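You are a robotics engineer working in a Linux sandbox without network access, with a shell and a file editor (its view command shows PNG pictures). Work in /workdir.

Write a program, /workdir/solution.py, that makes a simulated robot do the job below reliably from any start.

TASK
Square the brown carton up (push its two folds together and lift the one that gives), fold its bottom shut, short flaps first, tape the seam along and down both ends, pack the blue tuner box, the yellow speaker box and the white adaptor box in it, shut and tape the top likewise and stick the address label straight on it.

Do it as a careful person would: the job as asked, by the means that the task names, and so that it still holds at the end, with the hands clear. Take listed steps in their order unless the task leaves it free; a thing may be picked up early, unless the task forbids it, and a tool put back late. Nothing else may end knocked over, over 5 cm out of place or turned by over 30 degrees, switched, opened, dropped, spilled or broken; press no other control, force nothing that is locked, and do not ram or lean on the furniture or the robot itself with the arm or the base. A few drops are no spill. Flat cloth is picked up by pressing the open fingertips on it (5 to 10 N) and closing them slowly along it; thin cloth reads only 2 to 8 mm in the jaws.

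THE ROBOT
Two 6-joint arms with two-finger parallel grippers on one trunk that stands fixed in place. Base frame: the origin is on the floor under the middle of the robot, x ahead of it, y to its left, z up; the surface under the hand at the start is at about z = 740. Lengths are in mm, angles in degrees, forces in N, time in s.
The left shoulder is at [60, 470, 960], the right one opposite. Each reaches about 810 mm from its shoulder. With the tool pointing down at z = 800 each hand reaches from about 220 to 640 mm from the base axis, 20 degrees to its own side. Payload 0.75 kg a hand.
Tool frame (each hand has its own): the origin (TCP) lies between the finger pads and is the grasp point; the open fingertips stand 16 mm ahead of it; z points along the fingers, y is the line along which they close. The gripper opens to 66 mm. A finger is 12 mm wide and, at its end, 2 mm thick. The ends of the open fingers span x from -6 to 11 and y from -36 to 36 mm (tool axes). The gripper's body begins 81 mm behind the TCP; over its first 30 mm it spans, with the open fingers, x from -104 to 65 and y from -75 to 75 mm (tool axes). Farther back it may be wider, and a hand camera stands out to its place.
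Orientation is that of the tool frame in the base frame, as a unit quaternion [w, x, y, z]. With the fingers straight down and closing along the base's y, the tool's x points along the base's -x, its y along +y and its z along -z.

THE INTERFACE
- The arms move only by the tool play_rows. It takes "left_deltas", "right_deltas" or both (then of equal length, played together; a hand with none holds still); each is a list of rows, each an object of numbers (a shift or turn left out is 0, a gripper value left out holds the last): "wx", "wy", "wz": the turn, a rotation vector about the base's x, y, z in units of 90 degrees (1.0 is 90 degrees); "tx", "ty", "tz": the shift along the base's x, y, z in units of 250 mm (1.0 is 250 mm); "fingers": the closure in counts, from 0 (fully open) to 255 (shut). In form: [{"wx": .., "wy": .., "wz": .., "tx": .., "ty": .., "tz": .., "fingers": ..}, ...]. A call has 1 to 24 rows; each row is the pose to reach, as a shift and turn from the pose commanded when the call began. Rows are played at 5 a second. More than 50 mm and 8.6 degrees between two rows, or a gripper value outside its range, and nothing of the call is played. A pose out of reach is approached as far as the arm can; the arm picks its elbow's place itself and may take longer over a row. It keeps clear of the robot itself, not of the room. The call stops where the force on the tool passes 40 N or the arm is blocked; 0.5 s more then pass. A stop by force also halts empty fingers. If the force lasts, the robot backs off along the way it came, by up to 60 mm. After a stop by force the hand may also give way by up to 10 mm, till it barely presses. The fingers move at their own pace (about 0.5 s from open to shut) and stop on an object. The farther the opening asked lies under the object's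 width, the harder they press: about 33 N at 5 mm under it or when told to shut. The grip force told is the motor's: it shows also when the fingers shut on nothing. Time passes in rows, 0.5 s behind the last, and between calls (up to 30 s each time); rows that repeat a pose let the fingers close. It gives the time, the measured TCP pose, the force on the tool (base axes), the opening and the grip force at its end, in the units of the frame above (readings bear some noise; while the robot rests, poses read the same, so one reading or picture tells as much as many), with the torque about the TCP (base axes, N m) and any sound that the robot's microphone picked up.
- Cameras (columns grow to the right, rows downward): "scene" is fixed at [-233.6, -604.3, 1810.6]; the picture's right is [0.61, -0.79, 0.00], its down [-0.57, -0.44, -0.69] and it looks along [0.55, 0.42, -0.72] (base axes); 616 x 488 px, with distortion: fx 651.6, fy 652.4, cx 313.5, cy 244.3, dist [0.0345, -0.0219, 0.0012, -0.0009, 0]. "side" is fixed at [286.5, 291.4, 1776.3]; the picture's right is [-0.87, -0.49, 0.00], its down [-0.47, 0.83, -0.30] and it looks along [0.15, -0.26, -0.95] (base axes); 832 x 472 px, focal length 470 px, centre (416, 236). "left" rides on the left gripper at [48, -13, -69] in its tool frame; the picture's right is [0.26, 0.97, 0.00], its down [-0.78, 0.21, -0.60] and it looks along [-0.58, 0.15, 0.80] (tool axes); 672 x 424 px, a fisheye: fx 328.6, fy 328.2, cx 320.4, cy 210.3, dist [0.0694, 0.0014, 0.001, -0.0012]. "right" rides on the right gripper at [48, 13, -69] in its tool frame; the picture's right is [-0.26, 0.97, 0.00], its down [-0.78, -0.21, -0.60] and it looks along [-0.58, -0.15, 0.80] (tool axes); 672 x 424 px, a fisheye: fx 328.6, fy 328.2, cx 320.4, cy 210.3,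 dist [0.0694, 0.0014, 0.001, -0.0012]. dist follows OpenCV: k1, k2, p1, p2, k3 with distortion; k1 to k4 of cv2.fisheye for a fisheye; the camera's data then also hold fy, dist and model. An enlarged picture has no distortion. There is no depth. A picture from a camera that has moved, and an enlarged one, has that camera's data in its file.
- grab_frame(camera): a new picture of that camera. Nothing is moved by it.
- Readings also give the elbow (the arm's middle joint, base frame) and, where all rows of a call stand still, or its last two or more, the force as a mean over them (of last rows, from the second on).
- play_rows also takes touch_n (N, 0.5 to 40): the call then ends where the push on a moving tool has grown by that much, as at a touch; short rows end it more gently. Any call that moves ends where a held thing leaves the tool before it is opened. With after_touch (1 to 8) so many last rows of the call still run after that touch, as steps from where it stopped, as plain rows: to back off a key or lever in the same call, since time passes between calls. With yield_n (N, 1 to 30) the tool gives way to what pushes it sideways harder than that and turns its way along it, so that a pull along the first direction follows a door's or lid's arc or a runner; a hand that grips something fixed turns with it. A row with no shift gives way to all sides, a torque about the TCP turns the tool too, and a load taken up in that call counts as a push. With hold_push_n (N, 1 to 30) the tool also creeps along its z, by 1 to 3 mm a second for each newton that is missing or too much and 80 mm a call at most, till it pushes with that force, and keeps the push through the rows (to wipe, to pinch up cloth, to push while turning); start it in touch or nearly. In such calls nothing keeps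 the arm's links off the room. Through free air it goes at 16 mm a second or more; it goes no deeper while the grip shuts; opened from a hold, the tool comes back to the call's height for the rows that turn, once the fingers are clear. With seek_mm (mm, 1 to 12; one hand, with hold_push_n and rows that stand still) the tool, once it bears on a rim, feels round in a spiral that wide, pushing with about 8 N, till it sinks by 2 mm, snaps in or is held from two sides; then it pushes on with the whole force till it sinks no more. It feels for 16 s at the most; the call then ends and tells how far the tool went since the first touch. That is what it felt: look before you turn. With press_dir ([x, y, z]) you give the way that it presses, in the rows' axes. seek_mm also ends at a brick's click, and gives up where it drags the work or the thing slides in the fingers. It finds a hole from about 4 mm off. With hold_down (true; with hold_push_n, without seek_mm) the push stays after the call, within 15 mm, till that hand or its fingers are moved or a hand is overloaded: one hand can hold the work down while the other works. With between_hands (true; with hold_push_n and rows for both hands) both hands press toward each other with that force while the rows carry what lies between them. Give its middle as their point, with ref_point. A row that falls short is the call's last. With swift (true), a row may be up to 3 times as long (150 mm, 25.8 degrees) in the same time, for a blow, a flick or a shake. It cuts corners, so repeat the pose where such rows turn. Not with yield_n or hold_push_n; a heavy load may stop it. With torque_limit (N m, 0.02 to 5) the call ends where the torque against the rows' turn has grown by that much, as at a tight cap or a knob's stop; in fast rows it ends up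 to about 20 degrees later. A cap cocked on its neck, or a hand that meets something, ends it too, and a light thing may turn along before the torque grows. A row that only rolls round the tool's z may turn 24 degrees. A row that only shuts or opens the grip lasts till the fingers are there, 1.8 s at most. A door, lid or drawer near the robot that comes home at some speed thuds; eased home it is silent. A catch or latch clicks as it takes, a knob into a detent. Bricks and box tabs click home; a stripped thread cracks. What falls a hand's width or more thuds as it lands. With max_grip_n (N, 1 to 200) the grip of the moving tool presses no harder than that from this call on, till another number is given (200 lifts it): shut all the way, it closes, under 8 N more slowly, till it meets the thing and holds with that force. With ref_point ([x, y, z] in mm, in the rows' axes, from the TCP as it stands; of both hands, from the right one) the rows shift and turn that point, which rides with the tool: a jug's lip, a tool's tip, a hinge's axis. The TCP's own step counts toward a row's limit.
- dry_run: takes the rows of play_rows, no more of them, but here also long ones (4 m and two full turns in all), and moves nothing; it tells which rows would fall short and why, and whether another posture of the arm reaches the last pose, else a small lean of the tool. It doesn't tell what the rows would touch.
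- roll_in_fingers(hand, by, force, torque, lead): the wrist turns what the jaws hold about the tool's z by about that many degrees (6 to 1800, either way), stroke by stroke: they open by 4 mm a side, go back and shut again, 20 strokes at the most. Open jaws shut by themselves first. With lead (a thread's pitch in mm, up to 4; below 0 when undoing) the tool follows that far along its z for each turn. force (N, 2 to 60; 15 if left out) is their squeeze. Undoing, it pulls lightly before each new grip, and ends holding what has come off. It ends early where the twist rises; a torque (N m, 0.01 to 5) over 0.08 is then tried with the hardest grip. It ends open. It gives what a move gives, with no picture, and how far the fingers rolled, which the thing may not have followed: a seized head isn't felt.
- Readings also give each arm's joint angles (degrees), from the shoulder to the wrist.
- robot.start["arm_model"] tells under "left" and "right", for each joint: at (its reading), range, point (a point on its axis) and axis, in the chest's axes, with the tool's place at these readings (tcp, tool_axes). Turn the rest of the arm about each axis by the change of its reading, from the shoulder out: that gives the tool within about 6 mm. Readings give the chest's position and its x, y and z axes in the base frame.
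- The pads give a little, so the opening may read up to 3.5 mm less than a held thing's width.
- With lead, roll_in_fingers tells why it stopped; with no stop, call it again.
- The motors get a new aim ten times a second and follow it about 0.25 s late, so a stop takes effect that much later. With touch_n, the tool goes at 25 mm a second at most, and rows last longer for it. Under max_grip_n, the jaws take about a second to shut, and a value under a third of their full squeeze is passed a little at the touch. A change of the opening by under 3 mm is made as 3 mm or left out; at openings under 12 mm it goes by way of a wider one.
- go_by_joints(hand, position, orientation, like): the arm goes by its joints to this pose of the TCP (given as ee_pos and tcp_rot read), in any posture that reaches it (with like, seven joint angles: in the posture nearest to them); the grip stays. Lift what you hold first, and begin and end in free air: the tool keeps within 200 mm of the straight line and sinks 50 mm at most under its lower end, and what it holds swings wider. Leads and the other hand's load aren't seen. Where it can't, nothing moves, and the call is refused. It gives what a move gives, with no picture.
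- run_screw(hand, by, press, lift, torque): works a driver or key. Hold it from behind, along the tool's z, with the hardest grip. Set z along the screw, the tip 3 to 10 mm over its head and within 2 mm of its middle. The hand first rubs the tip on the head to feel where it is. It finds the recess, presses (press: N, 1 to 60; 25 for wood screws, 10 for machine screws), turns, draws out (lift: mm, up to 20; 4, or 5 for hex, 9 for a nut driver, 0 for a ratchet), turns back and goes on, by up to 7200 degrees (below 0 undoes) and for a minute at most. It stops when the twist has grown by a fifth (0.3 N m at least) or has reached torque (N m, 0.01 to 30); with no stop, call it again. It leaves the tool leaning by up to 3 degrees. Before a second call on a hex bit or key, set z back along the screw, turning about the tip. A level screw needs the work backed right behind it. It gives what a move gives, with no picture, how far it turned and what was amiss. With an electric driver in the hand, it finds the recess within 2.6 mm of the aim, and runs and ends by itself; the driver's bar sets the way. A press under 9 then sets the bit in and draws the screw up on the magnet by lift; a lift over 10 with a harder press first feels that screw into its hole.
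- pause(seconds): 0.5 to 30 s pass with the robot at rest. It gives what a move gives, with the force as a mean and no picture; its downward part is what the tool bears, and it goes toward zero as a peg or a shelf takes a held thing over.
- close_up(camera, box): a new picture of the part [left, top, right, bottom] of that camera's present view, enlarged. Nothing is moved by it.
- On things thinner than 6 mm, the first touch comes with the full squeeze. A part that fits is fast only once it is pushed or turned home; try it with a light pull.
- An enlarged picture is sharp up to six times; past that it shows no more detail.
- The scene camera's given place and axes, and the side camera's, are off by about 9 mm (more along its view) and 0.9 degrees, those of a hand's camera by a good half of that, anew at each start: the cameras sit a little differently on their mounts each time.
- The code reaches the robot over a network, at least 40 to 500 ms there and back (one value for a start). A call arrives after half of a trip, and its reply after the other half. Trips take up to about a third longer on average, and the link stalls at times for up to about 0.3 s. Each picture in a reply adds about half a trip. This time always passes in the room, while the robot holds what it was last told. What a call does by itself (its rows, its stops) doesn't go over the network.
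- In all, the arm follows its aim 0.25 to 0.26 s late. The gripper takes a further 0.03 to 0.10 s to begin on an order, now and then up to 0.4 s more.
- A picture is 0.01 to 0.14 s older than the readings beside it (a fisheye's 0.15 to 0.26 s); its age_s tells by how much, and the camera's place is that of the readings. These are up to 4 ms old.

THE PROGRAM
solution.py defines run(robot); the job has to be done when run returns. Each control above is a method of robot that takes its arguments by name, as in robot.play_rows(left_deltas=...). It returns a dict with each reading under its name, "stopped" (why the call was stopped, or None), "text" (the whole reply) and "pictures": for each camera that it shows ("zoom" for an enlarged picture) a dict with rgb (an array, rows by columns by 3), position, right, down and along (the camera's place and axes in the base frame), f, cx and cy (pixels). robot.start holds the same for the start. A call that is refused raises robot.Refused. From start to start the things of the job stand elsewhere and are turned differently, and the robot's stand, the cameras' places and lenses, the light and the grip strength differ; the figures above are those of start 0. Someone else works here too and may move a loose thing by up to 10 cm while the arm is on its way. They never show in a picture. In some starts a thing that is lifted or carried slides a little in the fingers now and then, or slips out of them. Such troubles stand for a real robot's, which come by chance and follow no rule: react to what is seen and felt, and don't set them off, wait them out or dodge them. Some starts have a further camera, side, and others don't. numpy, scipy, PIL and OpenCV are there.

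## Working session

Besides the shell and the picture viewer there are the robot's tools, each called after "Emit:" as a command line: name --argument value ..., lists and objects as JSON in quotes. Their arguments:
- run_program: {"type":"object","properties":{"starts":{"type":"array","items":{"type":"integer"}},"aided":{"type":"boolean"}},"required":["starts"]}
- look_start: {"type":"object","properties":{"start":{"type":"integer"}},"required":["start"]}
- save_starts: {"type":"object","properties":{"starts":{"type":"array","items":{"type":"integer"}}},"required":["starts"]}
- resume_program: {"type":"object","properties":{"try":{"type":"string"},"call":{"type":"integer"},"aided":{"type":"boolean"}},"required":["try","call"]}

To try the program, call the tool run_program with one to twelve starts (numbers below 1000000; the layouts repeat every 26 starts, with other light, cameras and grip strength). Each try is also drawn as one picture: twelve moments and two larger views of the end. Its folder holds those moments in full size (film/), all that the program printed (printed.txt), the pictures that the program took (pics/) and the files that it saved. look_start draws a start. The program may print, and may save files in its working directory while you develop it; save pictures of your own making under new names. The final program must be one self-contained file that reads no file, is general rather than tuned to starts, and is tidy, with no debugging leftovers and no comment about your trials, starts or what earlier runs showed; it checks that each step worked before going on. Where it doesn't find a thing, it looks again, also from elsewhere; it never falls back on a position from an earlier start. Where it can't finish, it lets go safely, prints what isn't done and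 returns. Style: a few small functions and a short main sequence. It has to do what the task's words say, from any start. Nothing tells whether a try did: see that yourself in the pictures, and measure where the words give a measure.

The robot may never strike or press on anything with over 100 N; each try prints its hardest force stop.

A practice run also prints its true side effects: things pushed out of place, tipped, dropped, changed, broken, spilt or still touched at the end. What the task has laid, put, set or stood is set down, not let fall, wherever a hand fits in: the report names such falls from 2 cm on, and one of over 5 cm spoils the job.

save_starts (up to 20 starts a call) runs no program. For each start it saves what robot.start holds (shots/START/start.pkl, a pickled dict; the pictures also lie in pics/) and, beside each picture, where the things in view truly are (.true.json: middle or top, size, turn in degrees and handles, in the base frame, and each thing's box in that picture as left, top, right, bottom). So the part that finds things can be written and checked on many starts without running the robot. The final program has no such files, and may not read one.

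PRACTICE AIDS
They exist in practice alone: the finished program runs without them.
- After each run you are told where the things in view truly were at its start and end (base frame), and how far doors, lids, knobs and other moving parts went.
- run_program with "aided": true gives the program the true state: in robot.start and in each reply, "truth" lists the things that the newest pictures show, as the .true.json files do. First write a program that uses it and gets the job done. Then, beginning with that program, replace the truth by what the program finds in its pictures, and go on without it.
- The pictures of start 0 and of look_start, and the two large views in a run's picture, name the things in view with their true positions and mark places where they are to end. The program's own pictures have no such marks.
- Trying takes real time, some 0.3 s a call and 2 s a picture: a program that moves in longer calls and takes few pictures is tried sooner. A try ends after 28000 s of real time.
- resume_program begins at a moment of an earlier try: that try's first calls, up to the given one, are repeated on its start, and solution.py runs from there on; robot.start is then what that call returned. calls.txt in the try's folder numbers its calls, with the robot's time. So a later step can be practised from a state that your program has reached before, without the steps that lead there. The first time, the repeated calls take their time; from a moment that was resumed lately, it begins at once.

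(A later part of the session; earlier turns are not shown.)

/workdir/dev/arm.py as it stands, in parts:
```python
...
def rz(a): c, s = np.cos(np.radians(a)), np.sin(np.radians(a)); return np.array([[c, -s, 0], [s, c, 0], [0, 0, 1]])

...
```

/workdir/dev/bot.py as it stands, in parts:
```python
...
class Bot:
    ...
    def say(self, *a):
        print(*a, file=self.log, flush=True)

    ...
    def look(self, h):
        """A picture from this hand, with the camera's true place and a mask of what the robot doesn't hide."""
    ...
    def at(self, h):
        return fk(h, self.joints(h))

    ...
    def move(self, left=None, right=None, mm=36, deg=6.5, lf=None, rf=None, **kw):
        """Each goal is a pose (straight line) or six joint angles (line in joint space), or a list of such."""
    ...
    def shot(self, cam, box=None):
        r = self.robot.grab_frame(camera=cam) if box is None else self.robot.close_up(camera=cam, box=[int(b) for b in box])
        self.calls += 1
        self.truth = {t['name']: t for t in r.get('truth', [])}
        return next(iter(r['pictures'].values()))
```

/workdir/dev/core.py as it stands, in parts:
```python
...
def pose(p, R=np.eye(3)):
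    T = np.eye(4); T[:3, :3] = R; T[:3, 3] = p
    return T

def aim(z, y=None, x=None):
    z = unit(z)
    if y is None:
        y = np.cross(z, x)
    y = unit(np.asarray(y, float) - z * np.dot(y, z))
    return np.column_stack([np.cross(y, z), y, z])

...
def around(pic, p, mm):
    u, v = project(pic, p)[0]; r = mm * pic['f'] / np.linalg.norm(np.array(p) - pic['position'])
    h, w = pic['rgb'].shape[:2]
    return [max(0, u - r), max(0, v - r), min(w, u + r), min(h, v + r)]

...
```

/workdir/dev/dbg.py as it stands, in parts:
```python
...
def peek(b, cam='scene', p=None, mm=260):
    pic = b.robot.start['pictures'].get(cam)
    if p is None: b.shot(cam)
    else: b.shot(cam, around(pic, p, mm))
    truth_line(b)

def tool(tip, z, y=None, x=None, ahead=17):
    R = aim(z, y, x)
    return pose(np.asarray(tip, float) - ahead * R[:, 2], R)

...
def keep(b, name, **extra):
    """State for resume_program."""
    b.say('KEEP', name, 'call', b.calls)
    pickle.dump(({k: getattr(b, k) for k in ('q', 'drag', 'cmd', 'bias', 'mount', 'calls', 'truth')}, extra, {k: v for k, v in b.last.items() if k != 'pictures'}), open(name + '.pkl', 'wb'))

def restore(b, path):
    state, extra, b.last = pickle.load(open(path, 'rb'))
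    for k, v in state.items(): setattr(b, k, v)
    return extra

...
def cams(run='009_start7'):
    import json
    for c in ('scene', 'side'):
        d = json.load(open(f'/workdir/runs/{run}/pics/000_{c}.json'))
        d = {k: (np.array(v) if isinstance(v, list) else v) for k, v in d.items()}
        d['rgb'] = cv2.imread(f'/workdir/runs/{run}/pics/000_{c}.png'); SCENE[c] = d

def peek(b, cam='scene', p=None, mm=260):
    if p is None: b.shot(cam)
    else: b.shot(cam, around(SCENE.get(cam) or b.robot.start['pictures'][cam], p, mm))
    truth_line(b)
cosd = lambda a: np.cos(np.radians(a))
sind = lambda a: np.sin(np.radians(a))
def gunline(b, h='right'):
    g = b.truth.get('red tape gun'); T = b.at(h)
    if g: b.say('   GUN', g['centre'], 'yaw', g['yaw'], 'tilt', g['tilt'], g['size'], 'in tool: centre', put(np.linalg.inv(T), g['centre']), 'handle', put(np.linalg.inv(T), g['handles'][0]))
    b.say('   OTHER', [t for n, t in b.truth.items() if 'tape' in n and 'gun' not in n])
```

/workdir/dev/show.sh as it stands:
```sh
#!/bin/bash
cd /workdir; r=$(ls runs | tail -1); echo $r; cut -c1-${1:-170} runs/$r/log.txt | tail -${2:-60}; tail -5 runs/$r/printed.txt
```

Emit:
resume_program --try "009_start7" --call 33 --aided true

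```text
start 7: the program ran to its end; ended at 84 s after 17 calls; force stops 0; side effects: spares gun is still touched; picture: runs/015_start7/film.png
truly, at the start (base frame, mm): brown carton middle [391.0, 70.0, 742.0], turned -90.0 degrees; blue tuner box middle [547.0, 318.0, 768.0], turned -86.0 degrees; brown carton inside top [346.0, 70.0, 829.0], turned -90.0 degrees; yellow speaker box middle [452.0, 317.0, 766.0], turned -89.0 degrees; white adaptor box middle [352.0, 316.0, 772.0], turned -92.0 degrees; address label middle [513.0, -354.0, 823.0], turned -95.0 degrees; brown carton back wall middle [391.0, -100.0, 752.0], turned to 178.0 degrees (shut 90.0, open 0.0); brown carton back bottom flap middle [298.0, -100.0, 752.0], turned to 0.1 degrees (shut 90.0, open 0.0); brown carton right wall middle [392.0, -135.0, 745.0], turned to 2.0 degrees (shut 90.0, open 0.0); brown carton right bottom flap middle [302.0, -136.0, 745.0], turned to -0.1 degrees (shut 90.0, open 0.0); brown carton back top flap middle [485.0, -99.0, 752.0], turned to 0.1 degrees (shut 90.0, open 0.0); order board middle [442.0, 317.0, 744.0], turned -89.0 degrees; brown carton right top flap middle [482.0, -135.0, 745.0], turned to -0.1 degrees (shut 90.0, open 0.0); brown carton front bottom flap middle [297.0, 69.0, 742.0], turned to -0.0 degrees (shut 90.0, open 0.0); brown carton left wall middle [390.0, 105.0, 749.0], turned to 2.0 degrees (shut 90.0, open 0.0); brown carton left bottom flap middle [300.0, 105.0, 749.0], turned to 0.1 degrees (shut 90.0, open 0.0)
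truly, at the end (base frame, mm): brown carton middle [391.0, 70.0, 742.0], turned -90.0 degrees; blue tuner box middle [547.0, 318.0, 768.0], turned -86.0 degrees; brown carton inside top [346.0, 70.0, 829.0], turned -90.0 degrees; yellow speaker box middle [452.0, 317.0, 766.0], turned -89.0 degrees; white adaptor box middle [352.0, 316.0, 772.0], turned -92.0 degrees; address label middle [513.0, -354.0, 823.0], turned -95.0 degrees; red tape gun middle [445.0, -396.0, 1115.0], turned -4.0 degrees; order board middle [442.0, 317.0, 744.0], turned -89.0 degrees; label feeder middle [539.0, -356.0, 785.0], turned -95.0 degrees; packing board middle [439.0, -402.0, 744.0], turned -95.0 degrees; yellow cloth middle [620.0, 534.0, 760.0], its own corners [[527.0, 603.0, 741.0], [562.0, 502.0, 741.0], [683.0, 439.0, 741.0], [613.0, 620.0, 758.0]], 22% lying open; brown carton left wall middle [390.0, 105.0, 749.0], turned to 2.0 degrees (shut 90.0, open 0.0); white lead plug middle [546.0, -593.0, 752.0], turned 0.0 degrees; brown carton left top flap middle [480.0, 106.0, 749.0], turned to 0.1 degrees (shut 90.0, open 0.0); brown carton left bottom flap middle [300.0, 105.0, 749.0], turned to 0.1 degrees (shut 90.0, open 0.0); grey lead plug middle [533.0, -653.0, 752.0], turned -2.0 degrees
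truly, parts that move: brown carton back wall turns from 90 (shut) to 0 (open) degrees: 178 at the start, 178 to 178 on the way, 178 at the end; brown carton back bottom flap turns from 90 (shut) to 0 (open) degrees: 0.1 at the start, 0.1 to 0.1 on the way, 0.1 at the end; brown carton right wall turns from 90 (shut) to 0 (open) degrees: 2 at the start, 2 to 2 on the way, 2 at the end; brown carton right bottom flap turns from 90 (shut) to 0 (open) degrees: -0.1 at the start, -0.1 to -0.1 on the way, -0.1 at the end; brown carton back top flap turns from 90 (shut) to 0 (open) degrees: 0.1 at the start, 0.1 to 0.1 on the way, 0.1 at the end; brown carton right top flap turns from 90 (shut) to 0 (open) degrees: -0.1 at the start, -0.1 to -0.1 on the way, -0.1 at the end; brown carton front bottom flap turns from 90 (shut) to 0 (open) degrees: -0 at the start, -0 to -0 on the way, -0 at the end; brown carton left wall turns from 90 (shut) to 0 (open) degrees: 2 at the start, 2 to 2 on the way, 2 at the end
```

```bash
cd /workdir/dev; ./show.sh 150 70 | grep -v 'TRUTH\|OTHER \[\]';  python3 mont.py last '04[4-9]' '0[5-9]' -c 5 -s 0.55
```

```text
015_start7
  #34 t=60 r [ 370. -486.  859.] err [-0.1 -0.5  1.9] [-0.3 -0.2  0.2] F [2. 0. 5.] gap 50.1 q [ -3.   4. 126.  -0.  49.   2.]  
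  #35 t=62 r [ 369. -486.  773.] err [-0.4 -0.9  0.1] [-0.1 -0.2  0.2] F [3. 0. 4.] gap 50.1 q [ -3.  18. 130.  -0.  32.   2.]  
  #36 t=63 r [ 367. -485.  771.] err [-2.8  0.3 -2.3] [ 0.3  0.4 -0.3] F [-4.  0.  3.] gap 50.1 q [ -3.  18. 130.   0.  32.   2.]  
  #38 t=66 r [ 367. -485.  770.] err [-2.3  0.1 -2.6] [ 0.2  0.4 -0.4] F [-6.  0.  2.] gap 21.7 q [ -3.  19. 130.   0.  32.   2.]  
   GUN [421.0, -472.0, 777.0] yaw -5.0 tilt 0 [307.0, 125.0, 58.0] in tool: centre [-52.   18.5  -6.9] handle [41.7  0.5 -6.2]
28.1
  #40 t=68 r [ 369. -486.  803.] err [-0.6 -0.6 -4. ] [-0.1  0.6 -0.2] F [ -0.  -1. -12.] gap 21.8 q [ -3.  13. 129.  -0.  39.   2.]  
   GUN [424.0, -472.0, 800.0] yaw -5.0 tilt 10 [307.0, 125.0, 58.0] in tool: centre [-53.4  19.1   2.4] handle [ 38.4   0.7 -12.5]
  #42 t=71 r [ 369. -486.  872.] err [-1.1 -0.7 -4.6] [-0.2  0.4  0. ] F [  0.  -1. -11.] gap 21.8 q [ -3.   3. 125.  -0.  52.   2.]  
   GUN [422.0, -472.0, 849.0] yaw -4.0 tilt 31 [307.0, 125.0, 58.0] in tool: centre [-52.1  18.9  23. ] handle [ 27.9   0.8 -25.4]
  #44 t=74 r [ 371. -487. 1030.] err [ 1.3 -1.4 -6.6] [0.  0.8 0. ] F [  1.  -0. -10.] gap 21.7 q [ -3.  -8. 105.  -0.  84.   2.]  
   GUN [423.0, -473.0, 1000.0] yaw -4.0 tilt 38 [307.0, 125.0, 58.0] in tool: centre [-51.   18.5  29.7] handle [ 22.6   1.  -27.2]
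  #46 t=78 r [ 391. -448. 1053.] err [ 3.2  0.3 -4.4] [0.1 1.3 0. ] F [ 9.  2. -0.] gap 21.7 q [ 10. -30. 130. -17.  38.  24.]  
   GUN [451.0, -435.0, 1061.0] yaw -4.0 tilt 6 [307.0, 125.0, 58.0] in tool: centre [-48.   18.4  34.3] handle [ 26.6   0.3 -21.9]
  #48 t=82 r [ 409. -410. 1072.] err [ 2.7  1.2 -4.6] [-0.2  1.3  0.1] F [-0. -2.  3.] gap 21.7 q [  27.  -25.  152. -133.   46.  144.]  
   GUN [445.0, -396.0, 1116.0] yaw -4.0 tilt 51 [307.0, 125.0, 58.0] in tool: centre [-44.5  17.1  33.7] handle [ 29.9  -0.5 -22.3]
KEEP gun call 50
/workdir/runs/015_start7 8 (1845, 536)
```

View /tmp/m.png

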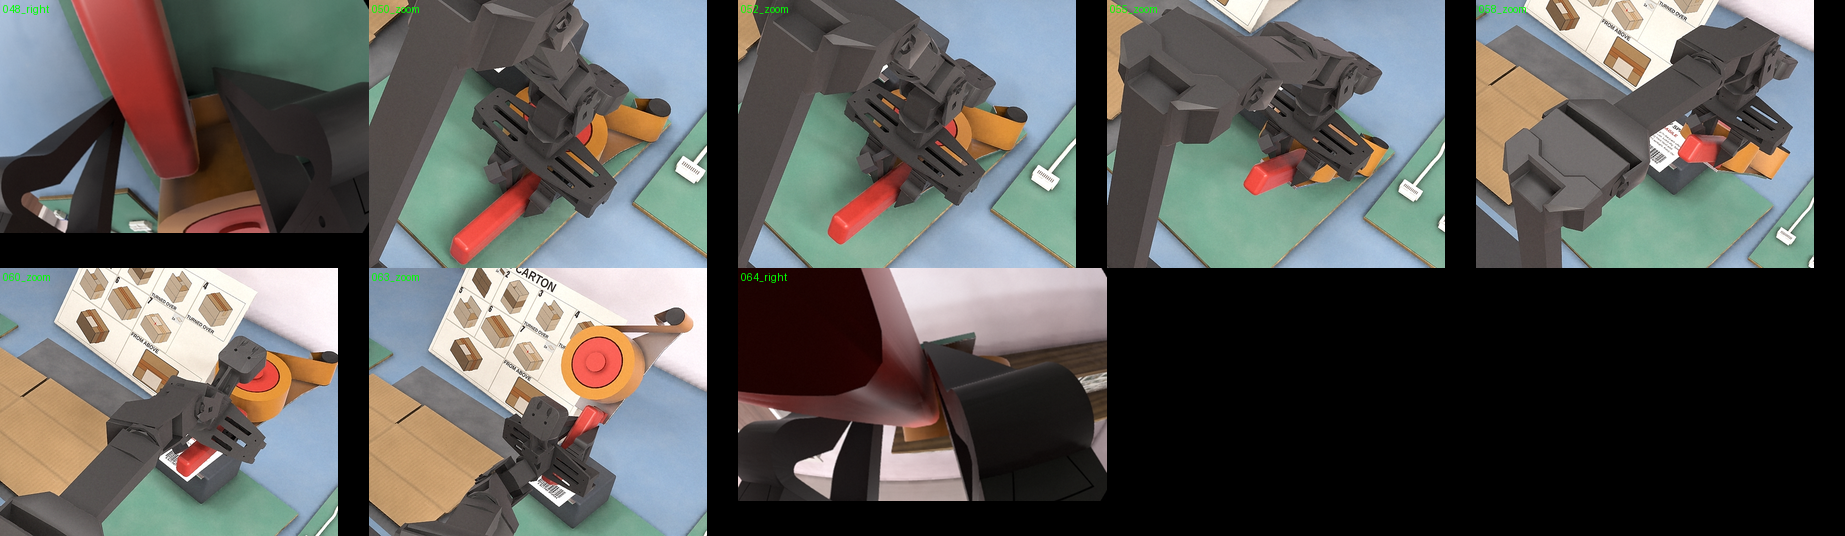

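```bash
cd /workdir/dev; cat > e10.py <<'EOF'
def run(robot):
    b = Bot(robot); restore(b, '/workdir/runs/015_start7/gun.pkl'); cams()
    d = 39; K = pose([-46, 18, 32], np.column_stack([[-cosd(d), 0, sind(d)], Y, [-sind(d), 0, -cosd(d)]])) @ pose([142.5, -51.5, 1])
    def gun(p, beta, go=-X):
        back = go * cosd(beta) + Z * sind(beta); side = np.cross(go, Z)
        z = np.cross(Z, go); x = -back
        return pose(p, np.column_stack([x, np.cross(z, x), z])) @ np.linalg.inv(K)
    def see(mm=90):
        p = (b.at('right') @ K)[:3, 3]; b.say('   roller', p)
        v = b.look('left'); b.shot('left', around(v, p, mm)); gunline(b)
    b.move(right=pose([380, -420, 1060], aim(-Z, Y)), deg=4, free=1)
    b.move(right=pose([420, -300, 1060], rz(-90) @ aim(-Z, Y)), left=tool([400, 130, 800], [0, -0.6, -0.8], x=[0, -1, 0]), deg=5, lf=255, free=1)
    b.move(right=gun([470, -110, 830], 60), left=tool([400, 130, 750], [0, -0.6, -0.8], x=[0, -1, 0]), deg=4, free=1)
    b.move(right=gun([470, -110, 790], 60), left=tool([400, 130, 738], [0, -0.6, -0.8], x=[0, -1, 0]), mm=10); see()
    b.move(right=gun([470, -110, 762], 60), mm=6); see()
    b.move(right=gun([440, -110, 760], 60), mm=6); see()
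    b.move(right=gun([380, -110, 760], 60), mm=8); see()
    b.move(right=gun([350, -110, 795], 60), mm=8); see()
    b.move(right=gun([350, -110, 795], 120), deg=4); see()
    b.move(right=gun([330, -110, 830], 140), deg=4); see()
    keep(b, 'gun')
EOF
./mk.sh core.py arm.py see.py bot.py steps.py dbg.py e10.py; python3 fake.py 2>&1 | grep '#\|Err' | cut -c1-155 | head -19
```

```text
  #51 n=23 r q [ 9. -7. 98.  0. 89.  9.] low 276 feeder 237 | 669
  #52 n=20 l q [ 32.  29. 109.  59.  37.  75.] low 80 white 24 r q [ 25.   8.  81.  -0.  92. 115.] low 386 feeder 225 | 425
  #53 n=15 l q [ 32.  36. 108.  68.  33.  64.] low 30 white -1 r q [ 37.   3. 112.  67.  28.  61.] low 243 feeder 189 | 257
  #54 n=5 l q [ 32.  38. 108.  70.  33.  61.] low 18 white -1 r q [ 37.   7. 116.  81.  26.  45.] low 203 feeder 156 | 243
  #57 n=5 r q [ 37.  10. 118.  92.  25.  33.] low 175 feeder 133 | 231
  #60 n=6 r q [ 40.   7. 123.  99.  23.  28.] low 173 feeder 135 | 233
  #63 n=8 r q [ 48.   0. 132. 115.  18.  16.] low 173 feeder 150 | 247
  #66 n=6 r q [ 53.  -8. 133.  96.  12.  39.] low 179 feeder 194 | 272
  #69 n=16 r q [ 24.  40.  68.  59.  79. 112.] low 175 feeder 103 | 245
  #72 n=6 r q [ 21.  57.  44.  64.  95. 132.] low 151 feeder 87 | 244
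```

```bash
cd /workdir/dev; sed -i 's/tool(\[400, 130, \([0-9]*\)\], \[0, -0.6, -0.8\], x=\[0, -1, 0\])/tool([400, 110, \1], [0, -0.5, -0.85], x=[0, 1, 0])/; s/lf=255/lf=0/' e10.py; ./mk.sh core.py arm.py see.py bot.py steps.py dbg.py e10.py; python3 fake.py 2>&1 | grep '#\|Err' | cut -c1-75 | head -4
```

```text
  #51 n=23 r q [ 9. -7. 98.  0. 89.  9.] low 276 feeder 237 | 669
  #52 n=19 l q [ 36.  30. 103.  44.  36. -87.] low 99 white 56 r q [ 25.   
  #53 n=15 l q [ 36.  37. 103.  51.  32. -96.] low 49 white 29 r q [ 37.   
  #54 n=5 l q [ 36.  38. 103.  53.  31. -98.] low 37 white 27 r q [ 37.   7
```

Emit:
resume_program --try "015_start7" --call 50 --aided true

```text
start 7: the program ran to its end; ended at 125 s after 24 calls; force stops 0; side effects: spares gun is still touched; spares carton left is still touched; picture: runs/016_start7/film.png
truly, at the start (base frame, mm): brown carton middle [391.0, 70.0, 742.0], turned -90.0 degrees; blue tuner box middle [547.0, 318.0, 768.0], turned -86.0 degrees; brown carton inside top [346.0, 70.0, 829.0], turned -90.0 degrees; yellow speaker box middle [452.0, 317.0, 766.0], turned -89.0 degrees; white adaptor box middle [352.0, 316.0, 772.0], turned -92.0 degrees; address label middle [513.0, -354.0, 823.0], turned -95.0 degrees; brown carton back wall middle [391.0, -100.0, 752.0], turned to 178.0 degrees (shut 90.0, open 0.0); brown carton back bottom flap middle [298.0, -100.0, 752.0], turned to 0.1 degrees (shut 90.0, open 0.0); brown carton right wall middle [392.0, -135.0, 745.0], turned to 2.0 degrees (shut 90.0, open 0.0); brown carton right bottom flap middle [302.0, -136.0, 745.0], turned to -0.1 degrees (shut 90.0, open 0.0); brown carton back top flap middle [485.0, -99.0, 752.0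], turned to 0.1 degrees (shut 90.0, open 0.0); order board middle [442.0, 317.0, 744.0], turned -89.0 degrees; brown carton right top flap middle [482.0, -135.0, 745.0], turned to -0.1 degrees (shut 90.0, open 0.0); brown carton front bottom flap middle [297.0, 69.0, 742.0], turned to -0.0 degrees (shut 90.0, open 0.0); brown carton left wall middle [390.0, 105.0, 749.0], turned to 2.0 degrees (shut 90.0, open 0.0); brown carton left bottom flap middle [300.0, 105.0, 749.0], turned to 0.1 degrees (shut 90.0, open 0.0)
truly, at the end (base frame, mm): brown carton middle [396.0, 65.0, 742.0], turned -90.0 degrees; blue tuner box middle [547.0, 318.0, 768.0], turned -86.0 degrees; brown carton inside top [351.0, 65.0, 828.0], turned -90.0 degrees; yellow speaker box middle [452.0, 317.0, 766.0], turned -89.0 degrees; white adaptor box middle [352.0, 316.0, 772.0], turned -92.0 degrees; address label middle [513.0, -354.0, 823.0], turned -95.0 degrees; brown carton left wall middle [395.0, 100.0, 749.0], turned to 2.0 degrees (shut 90.0, open 0.0); red tape gun middle [479.0, -114.0, 884.0], turned -177.0 degrees; brown carton left top flap middle [485.0, 101.0, 748.0], turned to 0.1 degrees (shut 90.0, open 0.0); brown carton front top flap middle [489.0, 66.0, 742.0], turned to 0.0 degrees (shut 90.0, open 0.0); brown carton left bottom flap middle [306.0, 100.0, 748.0], turned to 0.1 degrees (shut 90.0, open 0.0); brown carton front bottom flap middle [302.0, 65.0, 742.0], turned to 0.0 degrees (shut 90.0, open 0.0); brown carton back top flap middle [490.0, -104.0, 751.0], turned to 0.4 degrees (shut 90.0, open 0.0); order board middle [442.0, 317.0, 744.0], turned -89.0 degrees; brown carton back wall middle [396.0, -105.0, 752.0], turned to 178.0 degrees (shut 90.0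, open 0.0); brown carton right wall middle [397.0, -140.0, 745.0], turned to 2.0 degrees (shut 90.0, open 0.0)
truly, parts that move: brown carton back wall turns from 90 (shut) to 0 (open) degrees: 178 at the start, 178 to 178 on the way, 178 at the end; brown carton back bottom flap turns from 90 (shut) to 0 (open) degrees: 0.1 at the start, 0.1 to 0.1 on the way, 0.1 at the end; brown carton right wall turns from 90 (shut) to 0 (open) degrees: 2 at the start, 2 to 2 on the way, 2 at the end; brown carton right bottom flap turns from 90 (shut) to 0 (open) degrees: -0.1 at the start, -0.1 to -0.1 on the way, -0.1 at the end; brown carton back top flap turns from 90 (shut) to 0 (open) degrees: 0.1 at the start, 0.1 to 0.4 on the way, 0.4 at the end; brown carton right top flap turns from 90 (shut) to 0 (open) degrees: -0.1 at the start, -0.1 to -0.1 on the way, -0.1 at the end; brown carton front bottom flap turns from 90 (shut) to 0 (open) degrees: -0 at the start, -0 to -0 on the way, 0 at the end; brown carton left wall turns from 90 (shut) to 0 (open) degrees: 2 at the start, 2 to 2 on the way, 2 at the end
```

```bash
cd /workdir/dev; ./show.sh 250 70 | grep -v 'TRUTH\|OTHER \[\]' | sed 's/ q \[.*\]//';  python3 mont.py last '06[5-9]_zoom' '0[7-9]*zoom' '1*zoom' -c 4 -s 0.6
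```

```text
016_start7
  #51 t=89 r [ 381. -418. 1057.] err [ 1.   1.5 -3.1] [-0.2  0.2  0. ] F [-8. -0. -9.] gap 21.7  
  #52 t=94 l [400. 120. 816.] err [-0.2  1.8  1.4] [ 0.1 -0.3  0.2] F [-8.  5.  4.] gap 66.0  
  #52 t=94 r [ 421. -299. 1060.] err [0.5 1.4 0.1] [-0.1  0.4  0. ] F [-10.  -6. -11.] gap 21.7  
  #53 t=98 l [400. 115. 766.] err [-0.2 -3.1  1.6] [-0.1 -0.2 -0.3] F [-9.  7.  7.] gap 65.8  
  #53 t=98 r [ 400. -106. 1018.] err [-0.3 -1.3 -0.6] [-0.3  0.7 -0.9] F [1. 0. 0.] gap 21.7  
  #54 t=100 l [403. 113. 766.] err [ 2.6 -5.6 13.3] [-1.2 -0.7 -0.2] F [-9.  9. 21.] gap 66.0  
  #54 t=100 r [ 399. -104.  980.] err [-0.4  0.9  1.1] [ 0.1 -0.4  0.1] F [0. 2. 1.] gap 21.7  
   roller [ 470.9 -108.5  791.6]
   GUN [444.0, -111.0, 941.0] yaw -2.0 tilt 89 [307.0, 125.0, 58.0] in tool: centre [-47.9  18.9  29.6] handle [ 25.5   1.8 -28.2]
  #57 t=103 r [ 399. -105.  951.] err [-0.5  0.1  0.2] [ 0.4 -0.3 -0.1] F [-2.  0.  1.] gap 21.7  
   roller [ 470.5 -108.6  762.6]
   GUN [444.0, -112.0, 913.0] yaw -2.0 tilt 89 [307.0, 125.0, 58.0] in tool: centre [-47.5  19.5  28.9] handle [ 26.1   2.3 -28.7]
  #60 t=107 r [ 372. -106.  951.] err [ 2.2 -0.6  2.3] [ 0.3 -1.   0.1] F [ 9.  6. -4.] gap 21.7  
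   roller [ 445.5 -109.3  763.5]
   GUN [417.0, -113.0, 913.0] yaw -2.0 tilt 89 [307.0, 125.0, 58.0] in tool: centre [-48.1  19.1  28.9] handle [ 25.4   1.6 -28.6]
  #63 t=111 r [ 311. -104.  951.] err [1.  0.4 2.7] [ 0.2 -0.8  0.3] F [ 7.  5. -6.] gap 21.7  
   roller [ 383.5 -108.6  763.6]
   GUN [355.0, -113.0, 913.0] yaw -2.0 tilt 89 [307.0, 125.0, 58.0] in tool: centre [-48.6  18.4  28. ] handle [ 25.1   1.9 -29.7]
  #66 t=114 r [ 282. -105.  981.] err [ 1.8  0.1 -2.7] [-0.1 -0.1 -0.1] F [ 8.  9. -5.] gap 21.7  
   roller [ 352.  -110.3  792.4]
   GUN [326.0, -115.0, 943.0] yaw -3.0 tilt 88 [307.0, 125.0, 58.0] in tool: centre [-49.1  19.4  26.8] handle [ 24.2   2.7 -30.2]
  #69 t=120 r [ 478. -107.  951.] err [-0.1 -2.2  0.8] [-0.1 -1.6  0.1] F [-13.  -6.  -4.] gap 21.7  
   roller [ 354.4 -112.7  792.3]
   GUN [471.0, -113.0, 896.0] yaw -176.0 tilt 89 [307.0, 125.0, 58.0] in tool: centre [-43.8  19.8  28. ] handle [ 30.6   3.4 -28.6]
  #72 t=123 r [ 505. -108.  933.] err [ 1.2 -3.   1.4] [ 0.2 -2.   0. ] F [-17.  -6.  -3.] gap 21.7  
   roller [ 334.8 -112.8  825.4]
   GUN [479.0, -114.0, 884.0] yaw -177.0 tilt 89 [307.0, 125.0, 58.0] in tool: centre [-44.3  19.4  27.9] handle [ 30.8   3.1 -28.7]
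KEEP gun call 74
/workdir/runs/016_start7 7 (1612, 806)
```

View /tmp/m.png

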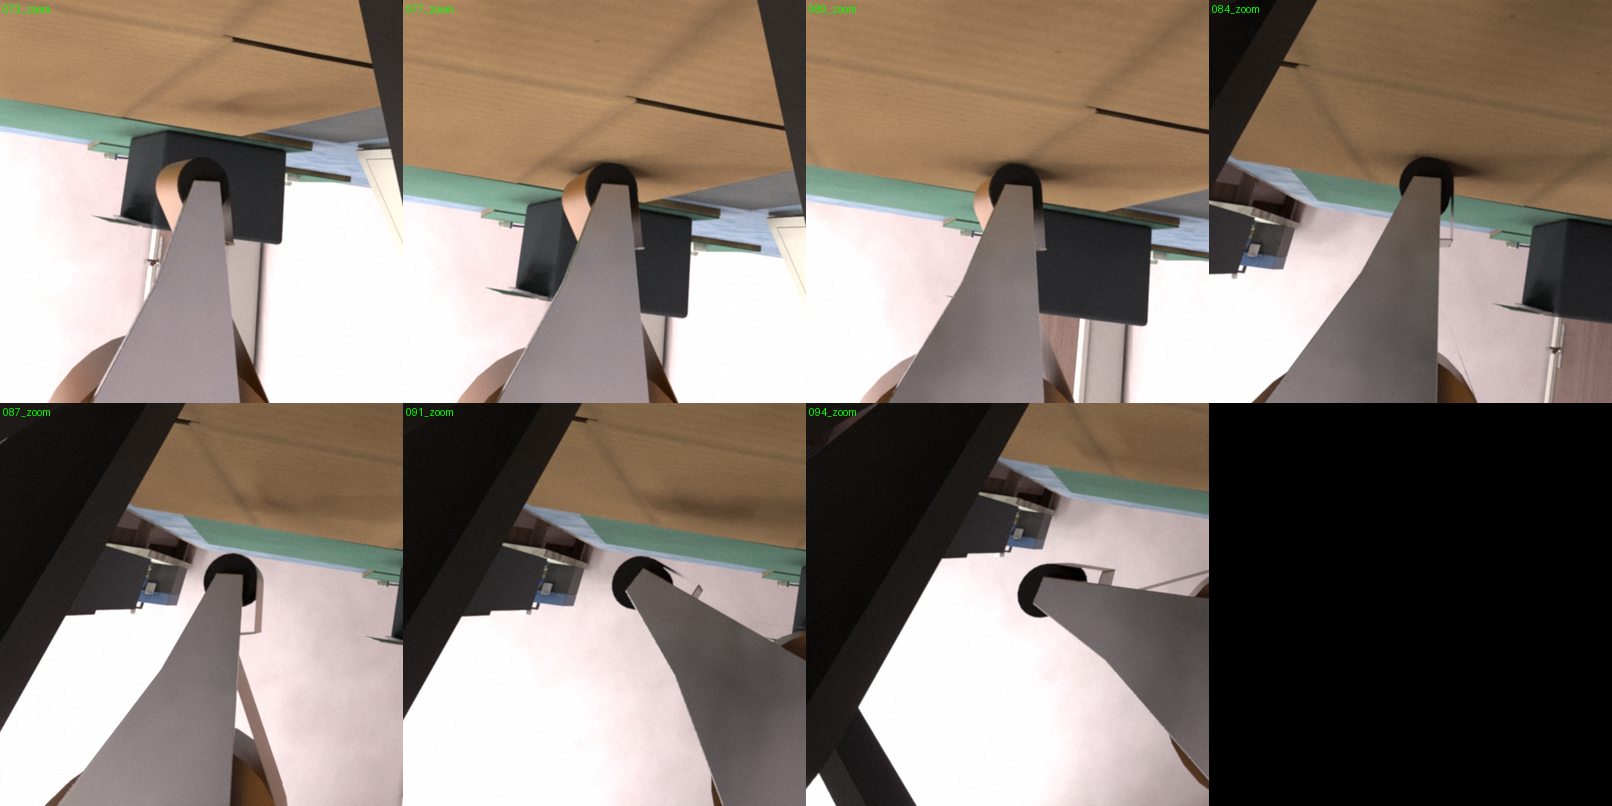

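```bash
cd /workdir/dev; cat >> dbg.py <<'EOF'
def gun_at(K, p, beta, go=-X):
    back = go * cosd(beta) + Z * sind(beta); z = np.cross(Z, go); x = -back
    return pose(p, np.column_stack([x, np.cross(z, x), z])) @ np.linalg.inv(K)
def droop(d, c):
    return pose(c, np.column_stack([[-cosd(d), 0, sind(d)], Y, [-sind(d), 0, -cosd(d)]])) @ pose([142.5, -51.5, 1])
EOF
cat > e10.py <<'EOF'
def run(robot):
    b = Bot(robot); restore(b, '/workdir/runs/016_start7/gun.pkl'); cams()
    K = droop(39, [-47, 19, 28]); gun = lambda p, beta: gun_at(K, p, beta)
    def see(mm=90):
        p = (b.at('right') @ K)[:3, 3]; b.say('   roller', p)
        b.shot('left', around(v, p, mm)); gunline(b)
    v = b.look('left')
    b.move(right=gun([470, -110, 790], 75), deg=5, free=1)
    b.move(right=gun([470, -110, 757], 75), mm=6); see()
    b.move(right=gun([440, -110, 757], 75), mm=6); see()
    b.move(right=gun([440, -110, 750], 75), mm=6); see()
    b.move(right=gun([390, -110, 750], 75), mm=8); see()
    b.move(right=gun([360, -110, 795], 75), mm=8); see()
    b.move(right=gun([360, -110, 795], 120), deg=4); see()
    b.move(right=gun([340, -110, 830], 140), deg=4); see()
    peek(b, 'side', [400, -100, 760], 200)
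    keep(b, 'gun')
EOF
./mk.sh core.py arm.py see.py bot.py steps.py dbg.py e10.py; python3 fake.py 2>&1 | grep 'Err' | cut -c1-155 | head -19
```

```text
(no output)
```

Emit:
resume_program --try "016_start7" --call 74 --aided true

```text
start 7: the program ran to its end; ended at 149 s after 17 calls; force stops 1, the hardest at 40 N; side effects: spares gun is still touched; spares carton left is still touched; picture: runs/017_start7/film.png
truly, at the start (base frame, mm): brown carton middle [391.0, 70.0, 742.0], turned -90.0 degrees; blue tuner box middle [547.0, 318.0, 768.0], turned -86.0 degrees; brown carton inside top [346.0, 70.0, 829.0], turned -90.0 degrees; yellow speaker box middle [452.0, 317.0, 766.0], turned -89.0 degrees; white adaptor box middle [352.0, 316.0, 772.0], turned -92.0 degrees; address label middle [513.0, -354.0, 823.0], turned -95.0 degrees; brown carton back wall middle [391.0, -100.0, 752.0], turned to 178.0 degrees (shut 90.0, open 0.0); brown carton back bottom flap middle [298.0, -100.0, 752.0], turned to 0.1 degrees (shut 90.0, open 0.0); brown carton right wall middle [392.0, -135.0, 745.0], turned to 2.0 degrees (shut 90.0, open 0.0); brown carton right bottom flap middle [302.0, -136.0, 745.0], turned to -0.1 degrees (shut 90.0, open 0.0); brown carton back top flap middle [485.0, -99.0, 752.0], turned to 0.1 degrees (shut 90.0, open 0.0); order board middle [442.0, 317.0, 744.0], turned -89.0 degrees; brown carton right top flap middle [482.0, -135.0, 745.0], turned to -0.1 degrees (shut 90.0, open 0.0); brown carton front bottom flap middle [297.0, 69.0, 742.0], turned to -0.0 degrees (shut 90.0, open 0.0); brown carton left wall middle [390.0, 105.0, 749.0], turned to 2.0 degrees (shut 90.0, open 0.0); brown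 carton left bottom flap middle [300.0, 105.0, 749.0], turned to 0.1 degrees (shut 90.0, open 0.0)
truly, at the end (base frame, mm): brown carton middle [396.0, 64.0, 742.0], turned -90.0 degrees; blue tuner box middle [547.0, 318.0, 768.0], turned -86.0 degrees; brown carton inside top [352.0, 64.0, 828.0], turned -90.0 degrees; yellow speaker box middle [452.0, 317.0, 766.0], turned -89.0 degrees; white adaptor box middle [352.0, 316.0, 772.0], turned -92.0 degrees; address label middle [513.0, -354.0, 823.0], turned -95.0 degrees; brown carton left wall middle [396.0, 100.0, 749.0], turned to 2.0 degrees (shut 90.0, open 0.0); red tape gun middle [491.0, -107.0, 893.0], turned -178.0 degrees; brown carton left top flap middle [486.0, 100.0, 749.0], turned to 0.1 degrees (shut 90.0, open 0.0); brown carton front top flap middle [490.0, 65.0, 742.0], turned to 0.0 degrees (shut 90.0, open 0.0); brown carton left bottom flap middle [306.0, 99.0, 749.0], turned to 0.1 degrees (shut 90.0, open 0.0); brown carton front bottom flap middle [302.0, 64.0, 742.0], turned to 0.0 degrees (shut 90.0, open 0.0); brown carton back top flap middle [491.0, -105.0, 751.0], turned to 0.4 degrees (shut 90.0, open 0.0); order board middle [442.0, 317.0, 744.0], turned -89.0 degrees; brown carton back wall middle [397.0, -105.0, 752.0], turned to 178.0 degrees (shut 90.0, open 0.0); brown carton right wall middle [397.0, -141.0, 745.0], turned to 2.0 degrees (shut 90.0, open 0.0)
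truly, parts that move: brown carton back wall turns from 90 (shut) to 0 (open) degrees: 178 at the start, 178 to 178 on the way, 178 at the end; brown carton back bottom flap turns from 90 (shut) to 0 (open) degrees: 0.1 at the start, 0.1 to 0.1 on the way, 0.1 at the end; brown carton right wall turns from 90 (shut) to 0 (open) degrees: 2 at the start, 2 to 2 on the way, 2 at the end; brown carton right bottom flap turns from 90 (shut) to 0 (open) degrees: -0.1 at the start, -0.1 to -0.1 on the way, -0.1 at the end; brown carton back top flap turns from 90 (shut) to 0 (open) degrees: 0.1 at the start, 0.1 to 0.4 on the way, 0.4 at the end; brown carton right top flap turns from 90 (shut) to 0 (open) degrees: -0.1 at the start, -0.1 to -0.1 on the way, -0.1 at the end; brown carton front bottom flap turns from 90 (shut) to 0 (open) degrees: -0 at the start, -0 to -0 on the way, 0 at the end; brown carton left wall turns from 90 (shut) to 0 (open) degrees: 2 at the start, 2 to 2 on the way, 2 at the end
```

```bash
cd /workdir/dev; ./show.sh 250 70 | grep -v 'TRUTH\|OTHER \[\]' | sed 's/ q \[.*\]//; s/\[307.*tool://';  python3 mont.py last '09[5-9]_zoom' '1*zoom' -c 4 -s 0.6
```

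```text
017_start7
  #76 t=127 r [ 495. -107.  898.] err [ 44.3  -6.1 -90.3] [-1.6 59.2 -0.4] F [-16.  -7.  -2.] gap 21.7 stopped in row 4 (right hand): the force on the tool passed its limit at 40 N (the reading 
  #77 t=130 r [455. -99. 963.] err [4.2 2.1 7.7] [0.6 1.1 0.3] F [11.  7. -3.] gap 22.4  
   roller [ 470.5 -105.7  764.3]
   GUN [485.0, -105.0, 914.0] yaw -4.0 tilt 89  centre [-46.8  17.6  29.4] handle [ 27.4   4.8 -28.1]
  #79 t=133 r [426. -99. 964.] err [6.  1.8 8.5] [0.5 0.4 0.4] F [11.  6. -3.] gap 21.7  
   roller [ 444.5 -106.2  765.3]
   GUN [459.0, -106.0, 915.0] yaw -3.0 tilt 89  centre [-47.7  19.2  29.1] handle [ 26.7   3.3 -28.4]
  #81 t=135 r [425. -98. 963.] err [ 4.6  2.7 14.3] [1.1 0.2 0.5] F [1. 1. 4.] gap 21.7  
   roller [ 444.1 -103.5  764.2]
   GUN [458.0, -104.0, 915.0] yaw -1.0 tilt 90  centre [-46.5  19.6  29. ] handle [ 27.1   3.9 -28. ]
  #83 t=138 r [377. -99. 963.] err [ 6.1  2.  14.3] [ 1.1 -0.2  0.4] F [10.  7. -2.] gap 21.7  
   roller [ 396.9 -104.1  764.2]
   GUN [410.0, -106.0, 915.0] yaw -1.0 tilt 89  centre [-47.4  19.7  28.2] handle [ 26.4   3.7 -29.2]
  #85 t=141 r [346. -99. 997.] err [5.2 2.7 4. ] [0.1 1.  0.4] F [ 8.  7. -7.] gap 21.7  
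   roller [ 361.8 -106.7  798.7]
   GUN [378.0, -107.0, 949.0] yaw -5.0 tilt 89  centre [-48.1  19.6  27.6] handle [ 26.2   3.8 -29.4]
  #87 t=145 r [ 490. -100.  958.] err [3.6 0.8 9.4] [ 0.4 -0.9  0.2] F [-16.  -6.  -4.] gap 21.7  
   roller [ 366.1 -108.4  802.4]
   GUN [483.0, -106.0, 904.0] yaw -177.0 tilt 89  centre [-43.4  20.3  27.4] handle [ 30.7   5.  -29.3]
  #89 t=147 r [ 516. -100.  941.] err [ 4.3  0.7 10. ] [ 0.4 -1.1 -0.2] F [-23.  -8.  -3.] gap 21.7  
   roller [ 346.2 -108.   836.8]
   GUN [491.0, -106.0, 893.0] yaw -178.0 tilt 90  centre [-43.1  20.2  27.2] handle [ 31.    3.2 -29.3]
KEEP gun call 91
/workdir/runs/017_start7 9 (1996, 1209)
```

View /tmp/m.png

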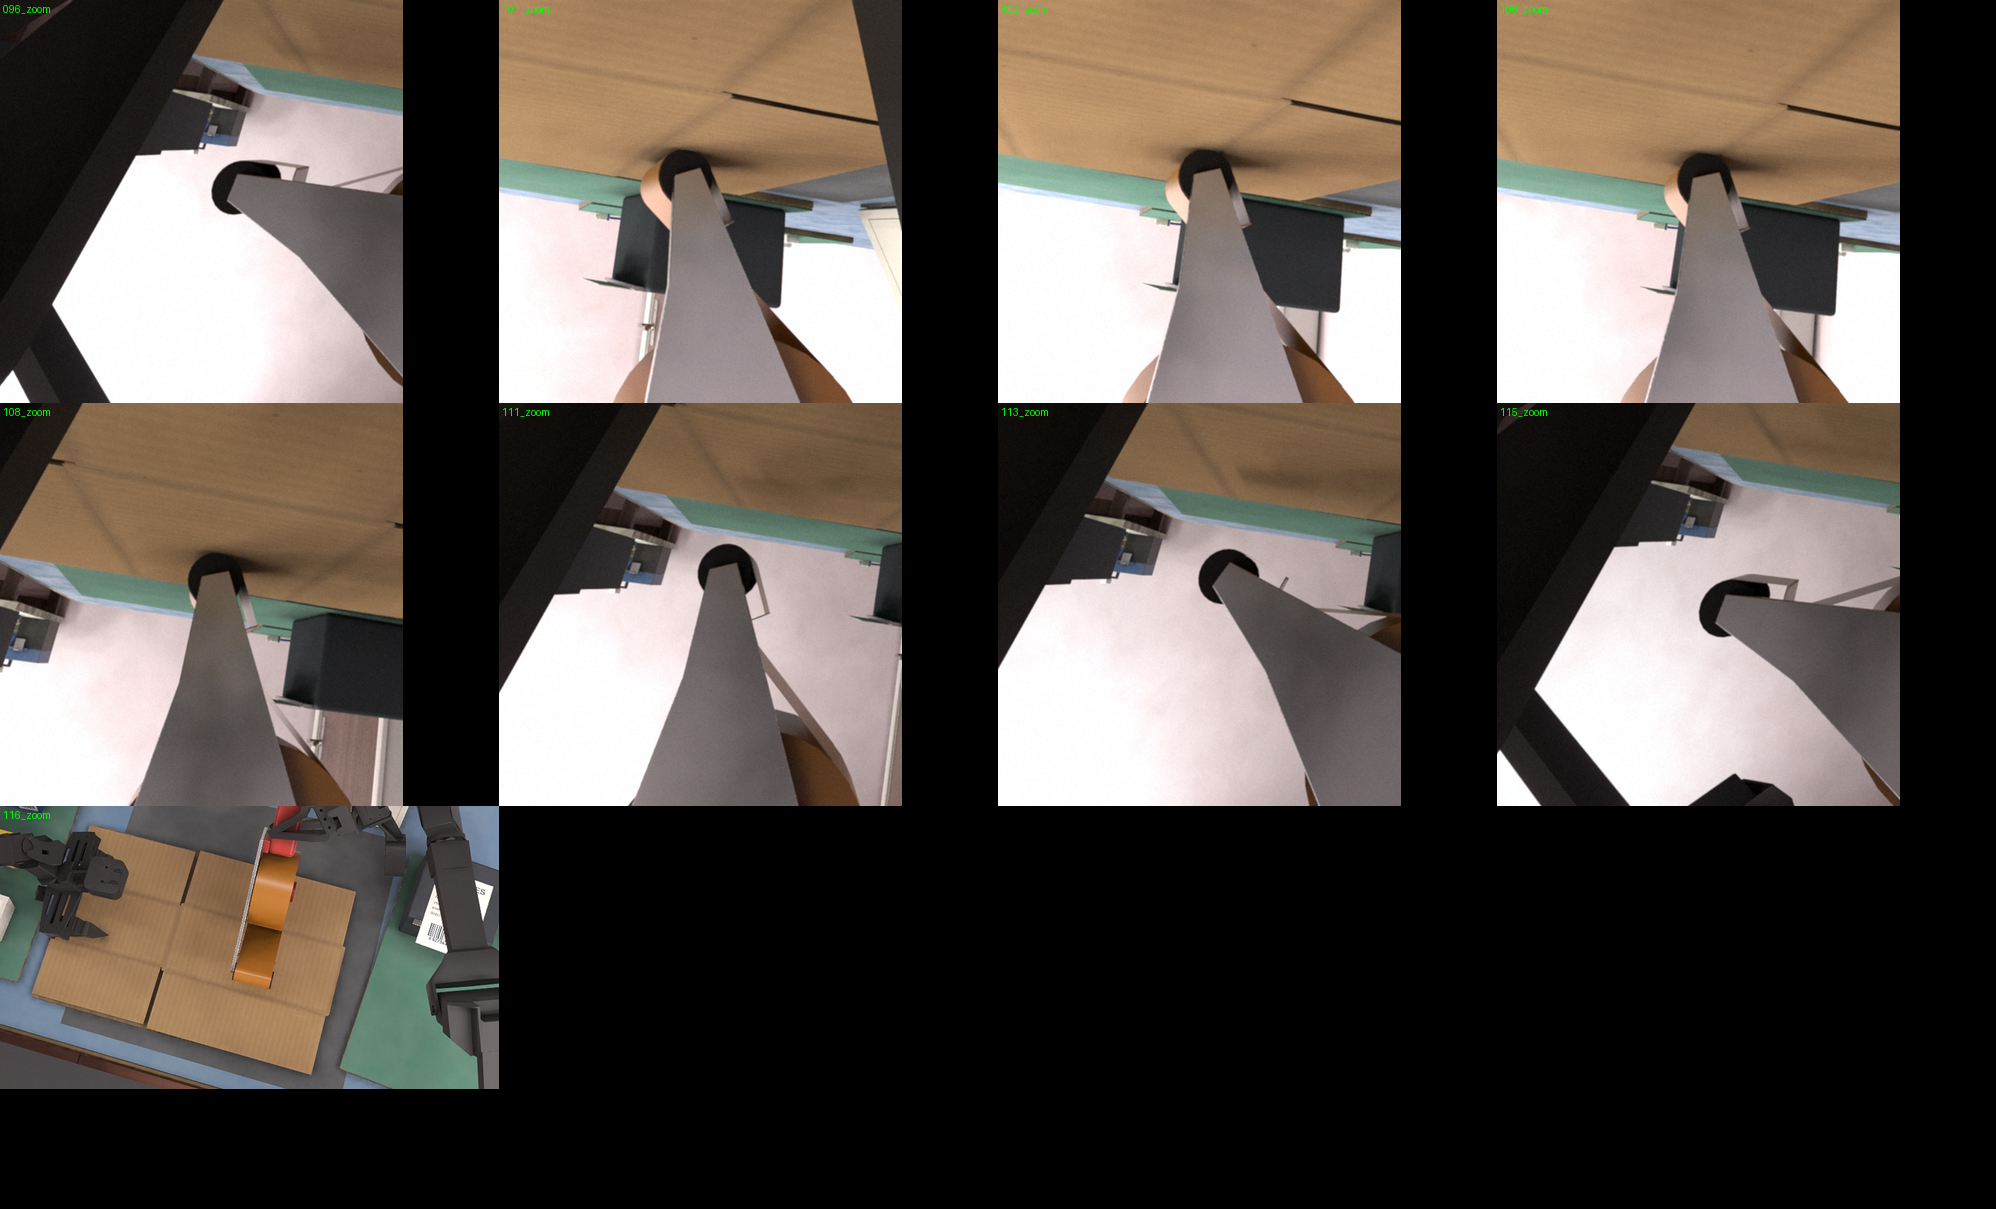

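```bash
cd /workdir/dev; cat > e10.py <<'EOF'
def run(robot):
    b = Bot(robot); restore(b, '/workdir/runs/017_start7/gun.pkl'); cams()
    K = droop(39, [-47, 19, 28]); gun = lambda p, beta: gun_at(K, p, beta)
    def see(mm=90):
        p = (b.at('right') @ K)[:3, 3]; b.say('   roller', p)
        b.shot('left', around(v, p, mm)); gunline(b)
    v = b.look('left')
    b.move(right=[gun([380, -110, 830], a) for a in (130, 110, 95, 80)], deg=5, free=1)
    b.move(right=gun([440, -110, 790], 80), free=1)
    b.move(right=gun([440, -110, 751], 80), mm=6)
    b.move(right=gun([410, -110, 751], 80), mm=6); see()
    b.move(right=gun([410, -110, 740], 80), mm=6)
    b.move(right=gun([380, -110, 740], 80), mm=6); see()
    b.move(right=gun([380, -110, 756], 80), mm=6)
    b.move(right=[gun([380, -110, 756], a) for a in (90, 100, 110, 120)], deg=4); see()
    b.move(right=gun([350, -110, 756], 120), mm=6); see()
    b.move(right=gun([350, -110, 800], 120), mm=8); see()
    keep(b, 'gun')
EOF
./mk.sh core.py arm.py see.py bot.py steps.py dbg.py e10.py; python3 fake.py 2>&1 | grep 'Err' | cut -c1-155 | head -19
```

```text
(no output)
```

Emit:
resume_program --try "017_start7" --call 91 --aided true

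```text
start 7: the program ran to its end; ended at 175 s after 16 calls; force stops 3, the hardest at 40 N; side effects: spares gun is still touched; picture: runs/018_start7/film.png
truly, at the start (base frame, mm): brown carton middle [391.0, 70.0, 742.0], turned -90.0 degrees; blue tuner box middle [547.0, 318.0, 768.0], turned -86.0 degrees; brown carton inside top [346.0, 70.0, 829.0], turned -90.0 degrees; yellow speaker box middle [452.0, 317.0, 766.0], turned -89.0 degrees; white adaptor box middle [352.0, 316.0, 772.0], turned -92.0 degrees; address label middle [513.0, -354.0, 823.0], turned -95.0 degrees; brown carton back wall middle [391.0, -100.0, 752.0], turned to 178.0 degrees (shut 90.0, open 0.0); brown carton back bottom flap middle [298.0, -100.0, 752.0], turned to 0.1 degrees (shut 90.0, open 0.0); brown carton right wall middle [392.0, -135.0, 745.0], turned to 2.0 degrees (shut 90.0, open 0.0); brown carton right bottom flap middle [302.0, -136.0, 745.0], turned to -0.1 degrees (shut 90.0, open 0.0); brown carton back top flap middle [485.0, -99.0, 752.0], turned to 0.1 degrees (shut 90.0, open 0.0); order board middle [442.0, 317.0, 744.0], turned -89.0 degrees; brown carton right top flap middle [482.0, -135.0, 745.0], turned to -0.1 degrees (shut 90.0, open 0.0); brown carton front bottom flap middle [297.0, 69.0, 742.0], turned to -0.0 degrees (shut 90.0, open 0.0); brown carton left wall middle [390.0, 105.0, 749.0], turned to 2.0 degrees (shut 90.0, open 0.0); brown carton left bottom flap middle [300.0, 105.0, 749.0], turned to 0.1 degrees (shut 90.0, open 0.0)
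truly, at the end (base frame, mm): brown carton middle [396.0, 64.0, 742.0], turned -90.0 degrees; blue tuner box middle [547.0, 318.0, 768.0], turned -86.0 degrees; brown carton inside top [352.0, 64.0, 828.0], turned -90.0 degrees; yellow speaker box middle [452.0, 317.0, 766.0], turned -89.0 degrees; white adaptor box middle [352.0, 316.0, 772.0], turned -92.0 degrees; address label middle [513.0, -354.0, 823.0], turned -95.0 degrees; brown carton left wall middle [396.0, 100.0, 749.0], turned to 2.0 degrees (shut 90.0, open 0.0); red tape gun middle [473.0, -106.0, 900.0], turned -175.0 degrees; brown carton left top flap middle [486.0, 100.0, 749.0], turned to 0.1 degrees (shut 90.0, open 0.0); brown carton front top flap middle [490.0, 65.0, 742.0], turned to 0.2 degrees (shut 90.0, open 0.0); brown carton left bottom flap middle [306.0, 99.0, 749.0], turned to 0.1 degrees (shut 90.0, open 0.0); brown carton front bottom flap middle [303.0, 64.0, 742.0], turned to 0.1 degrees (shut 90.0, open 0.0); brown carton back top flap middle [491.0, -105.0, 751.0], turned to 0.4 degrees (shut 90.0, open 0.0); order board middle [442.0, 317.0, 744.0], turned -89.0 degrees; brown carton back wall middle [397.0, -105.0, 752.0], turned to 178.0 degrees (shut 90.0, open 0.0); brown carton right wall middle [397.0, -141.0, 745.0], turned to 2.0 degrees (shut 90.0, open 0.0)
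truly, parts that move: brown carton back wall turns from 90 (shut) to 0 (open) degrees: 178 at the start, 178 to 178 on the way, 178 at the end; brown carton back bottom flap turns from 90 (shut) to 0 (open) degrees: 0.1 at the start, 0.1 to 0.1 on the way, 0.1 at the end; brown carton right wall turns from 90 (shut) to 0 (open) degrees: 2 at the start, 2 to 2 on the way, 2 at the end; brown carton right bottom flap turns from 90 (shut) to 0 (open) degrees: -0.1 at the start, -0.1 to -0.1 on the way, -0.1 at the end; brown carton back top flap turns from 90 (shut) to 0 (open) degrees: 0.1 at the start, 0.1 to 0.4 on the way, 0.4 at the end; brown carton right top flap turns from 90 (shut) to 0 (open) degrees: -0.1 at the start, -0.1 to -0.1 on the way, -0.1 at the end; brown carton front bottom flap turns from 90 (shut) to 0 (open) degrees: -0 at the start, -0 to 0.1 on the way, 0.1 at the end; brown carton left wall turns from 90 (shut) to 0 (open) degrees: 2 at the start, 2 to 2 on the way, 2 at the end
```

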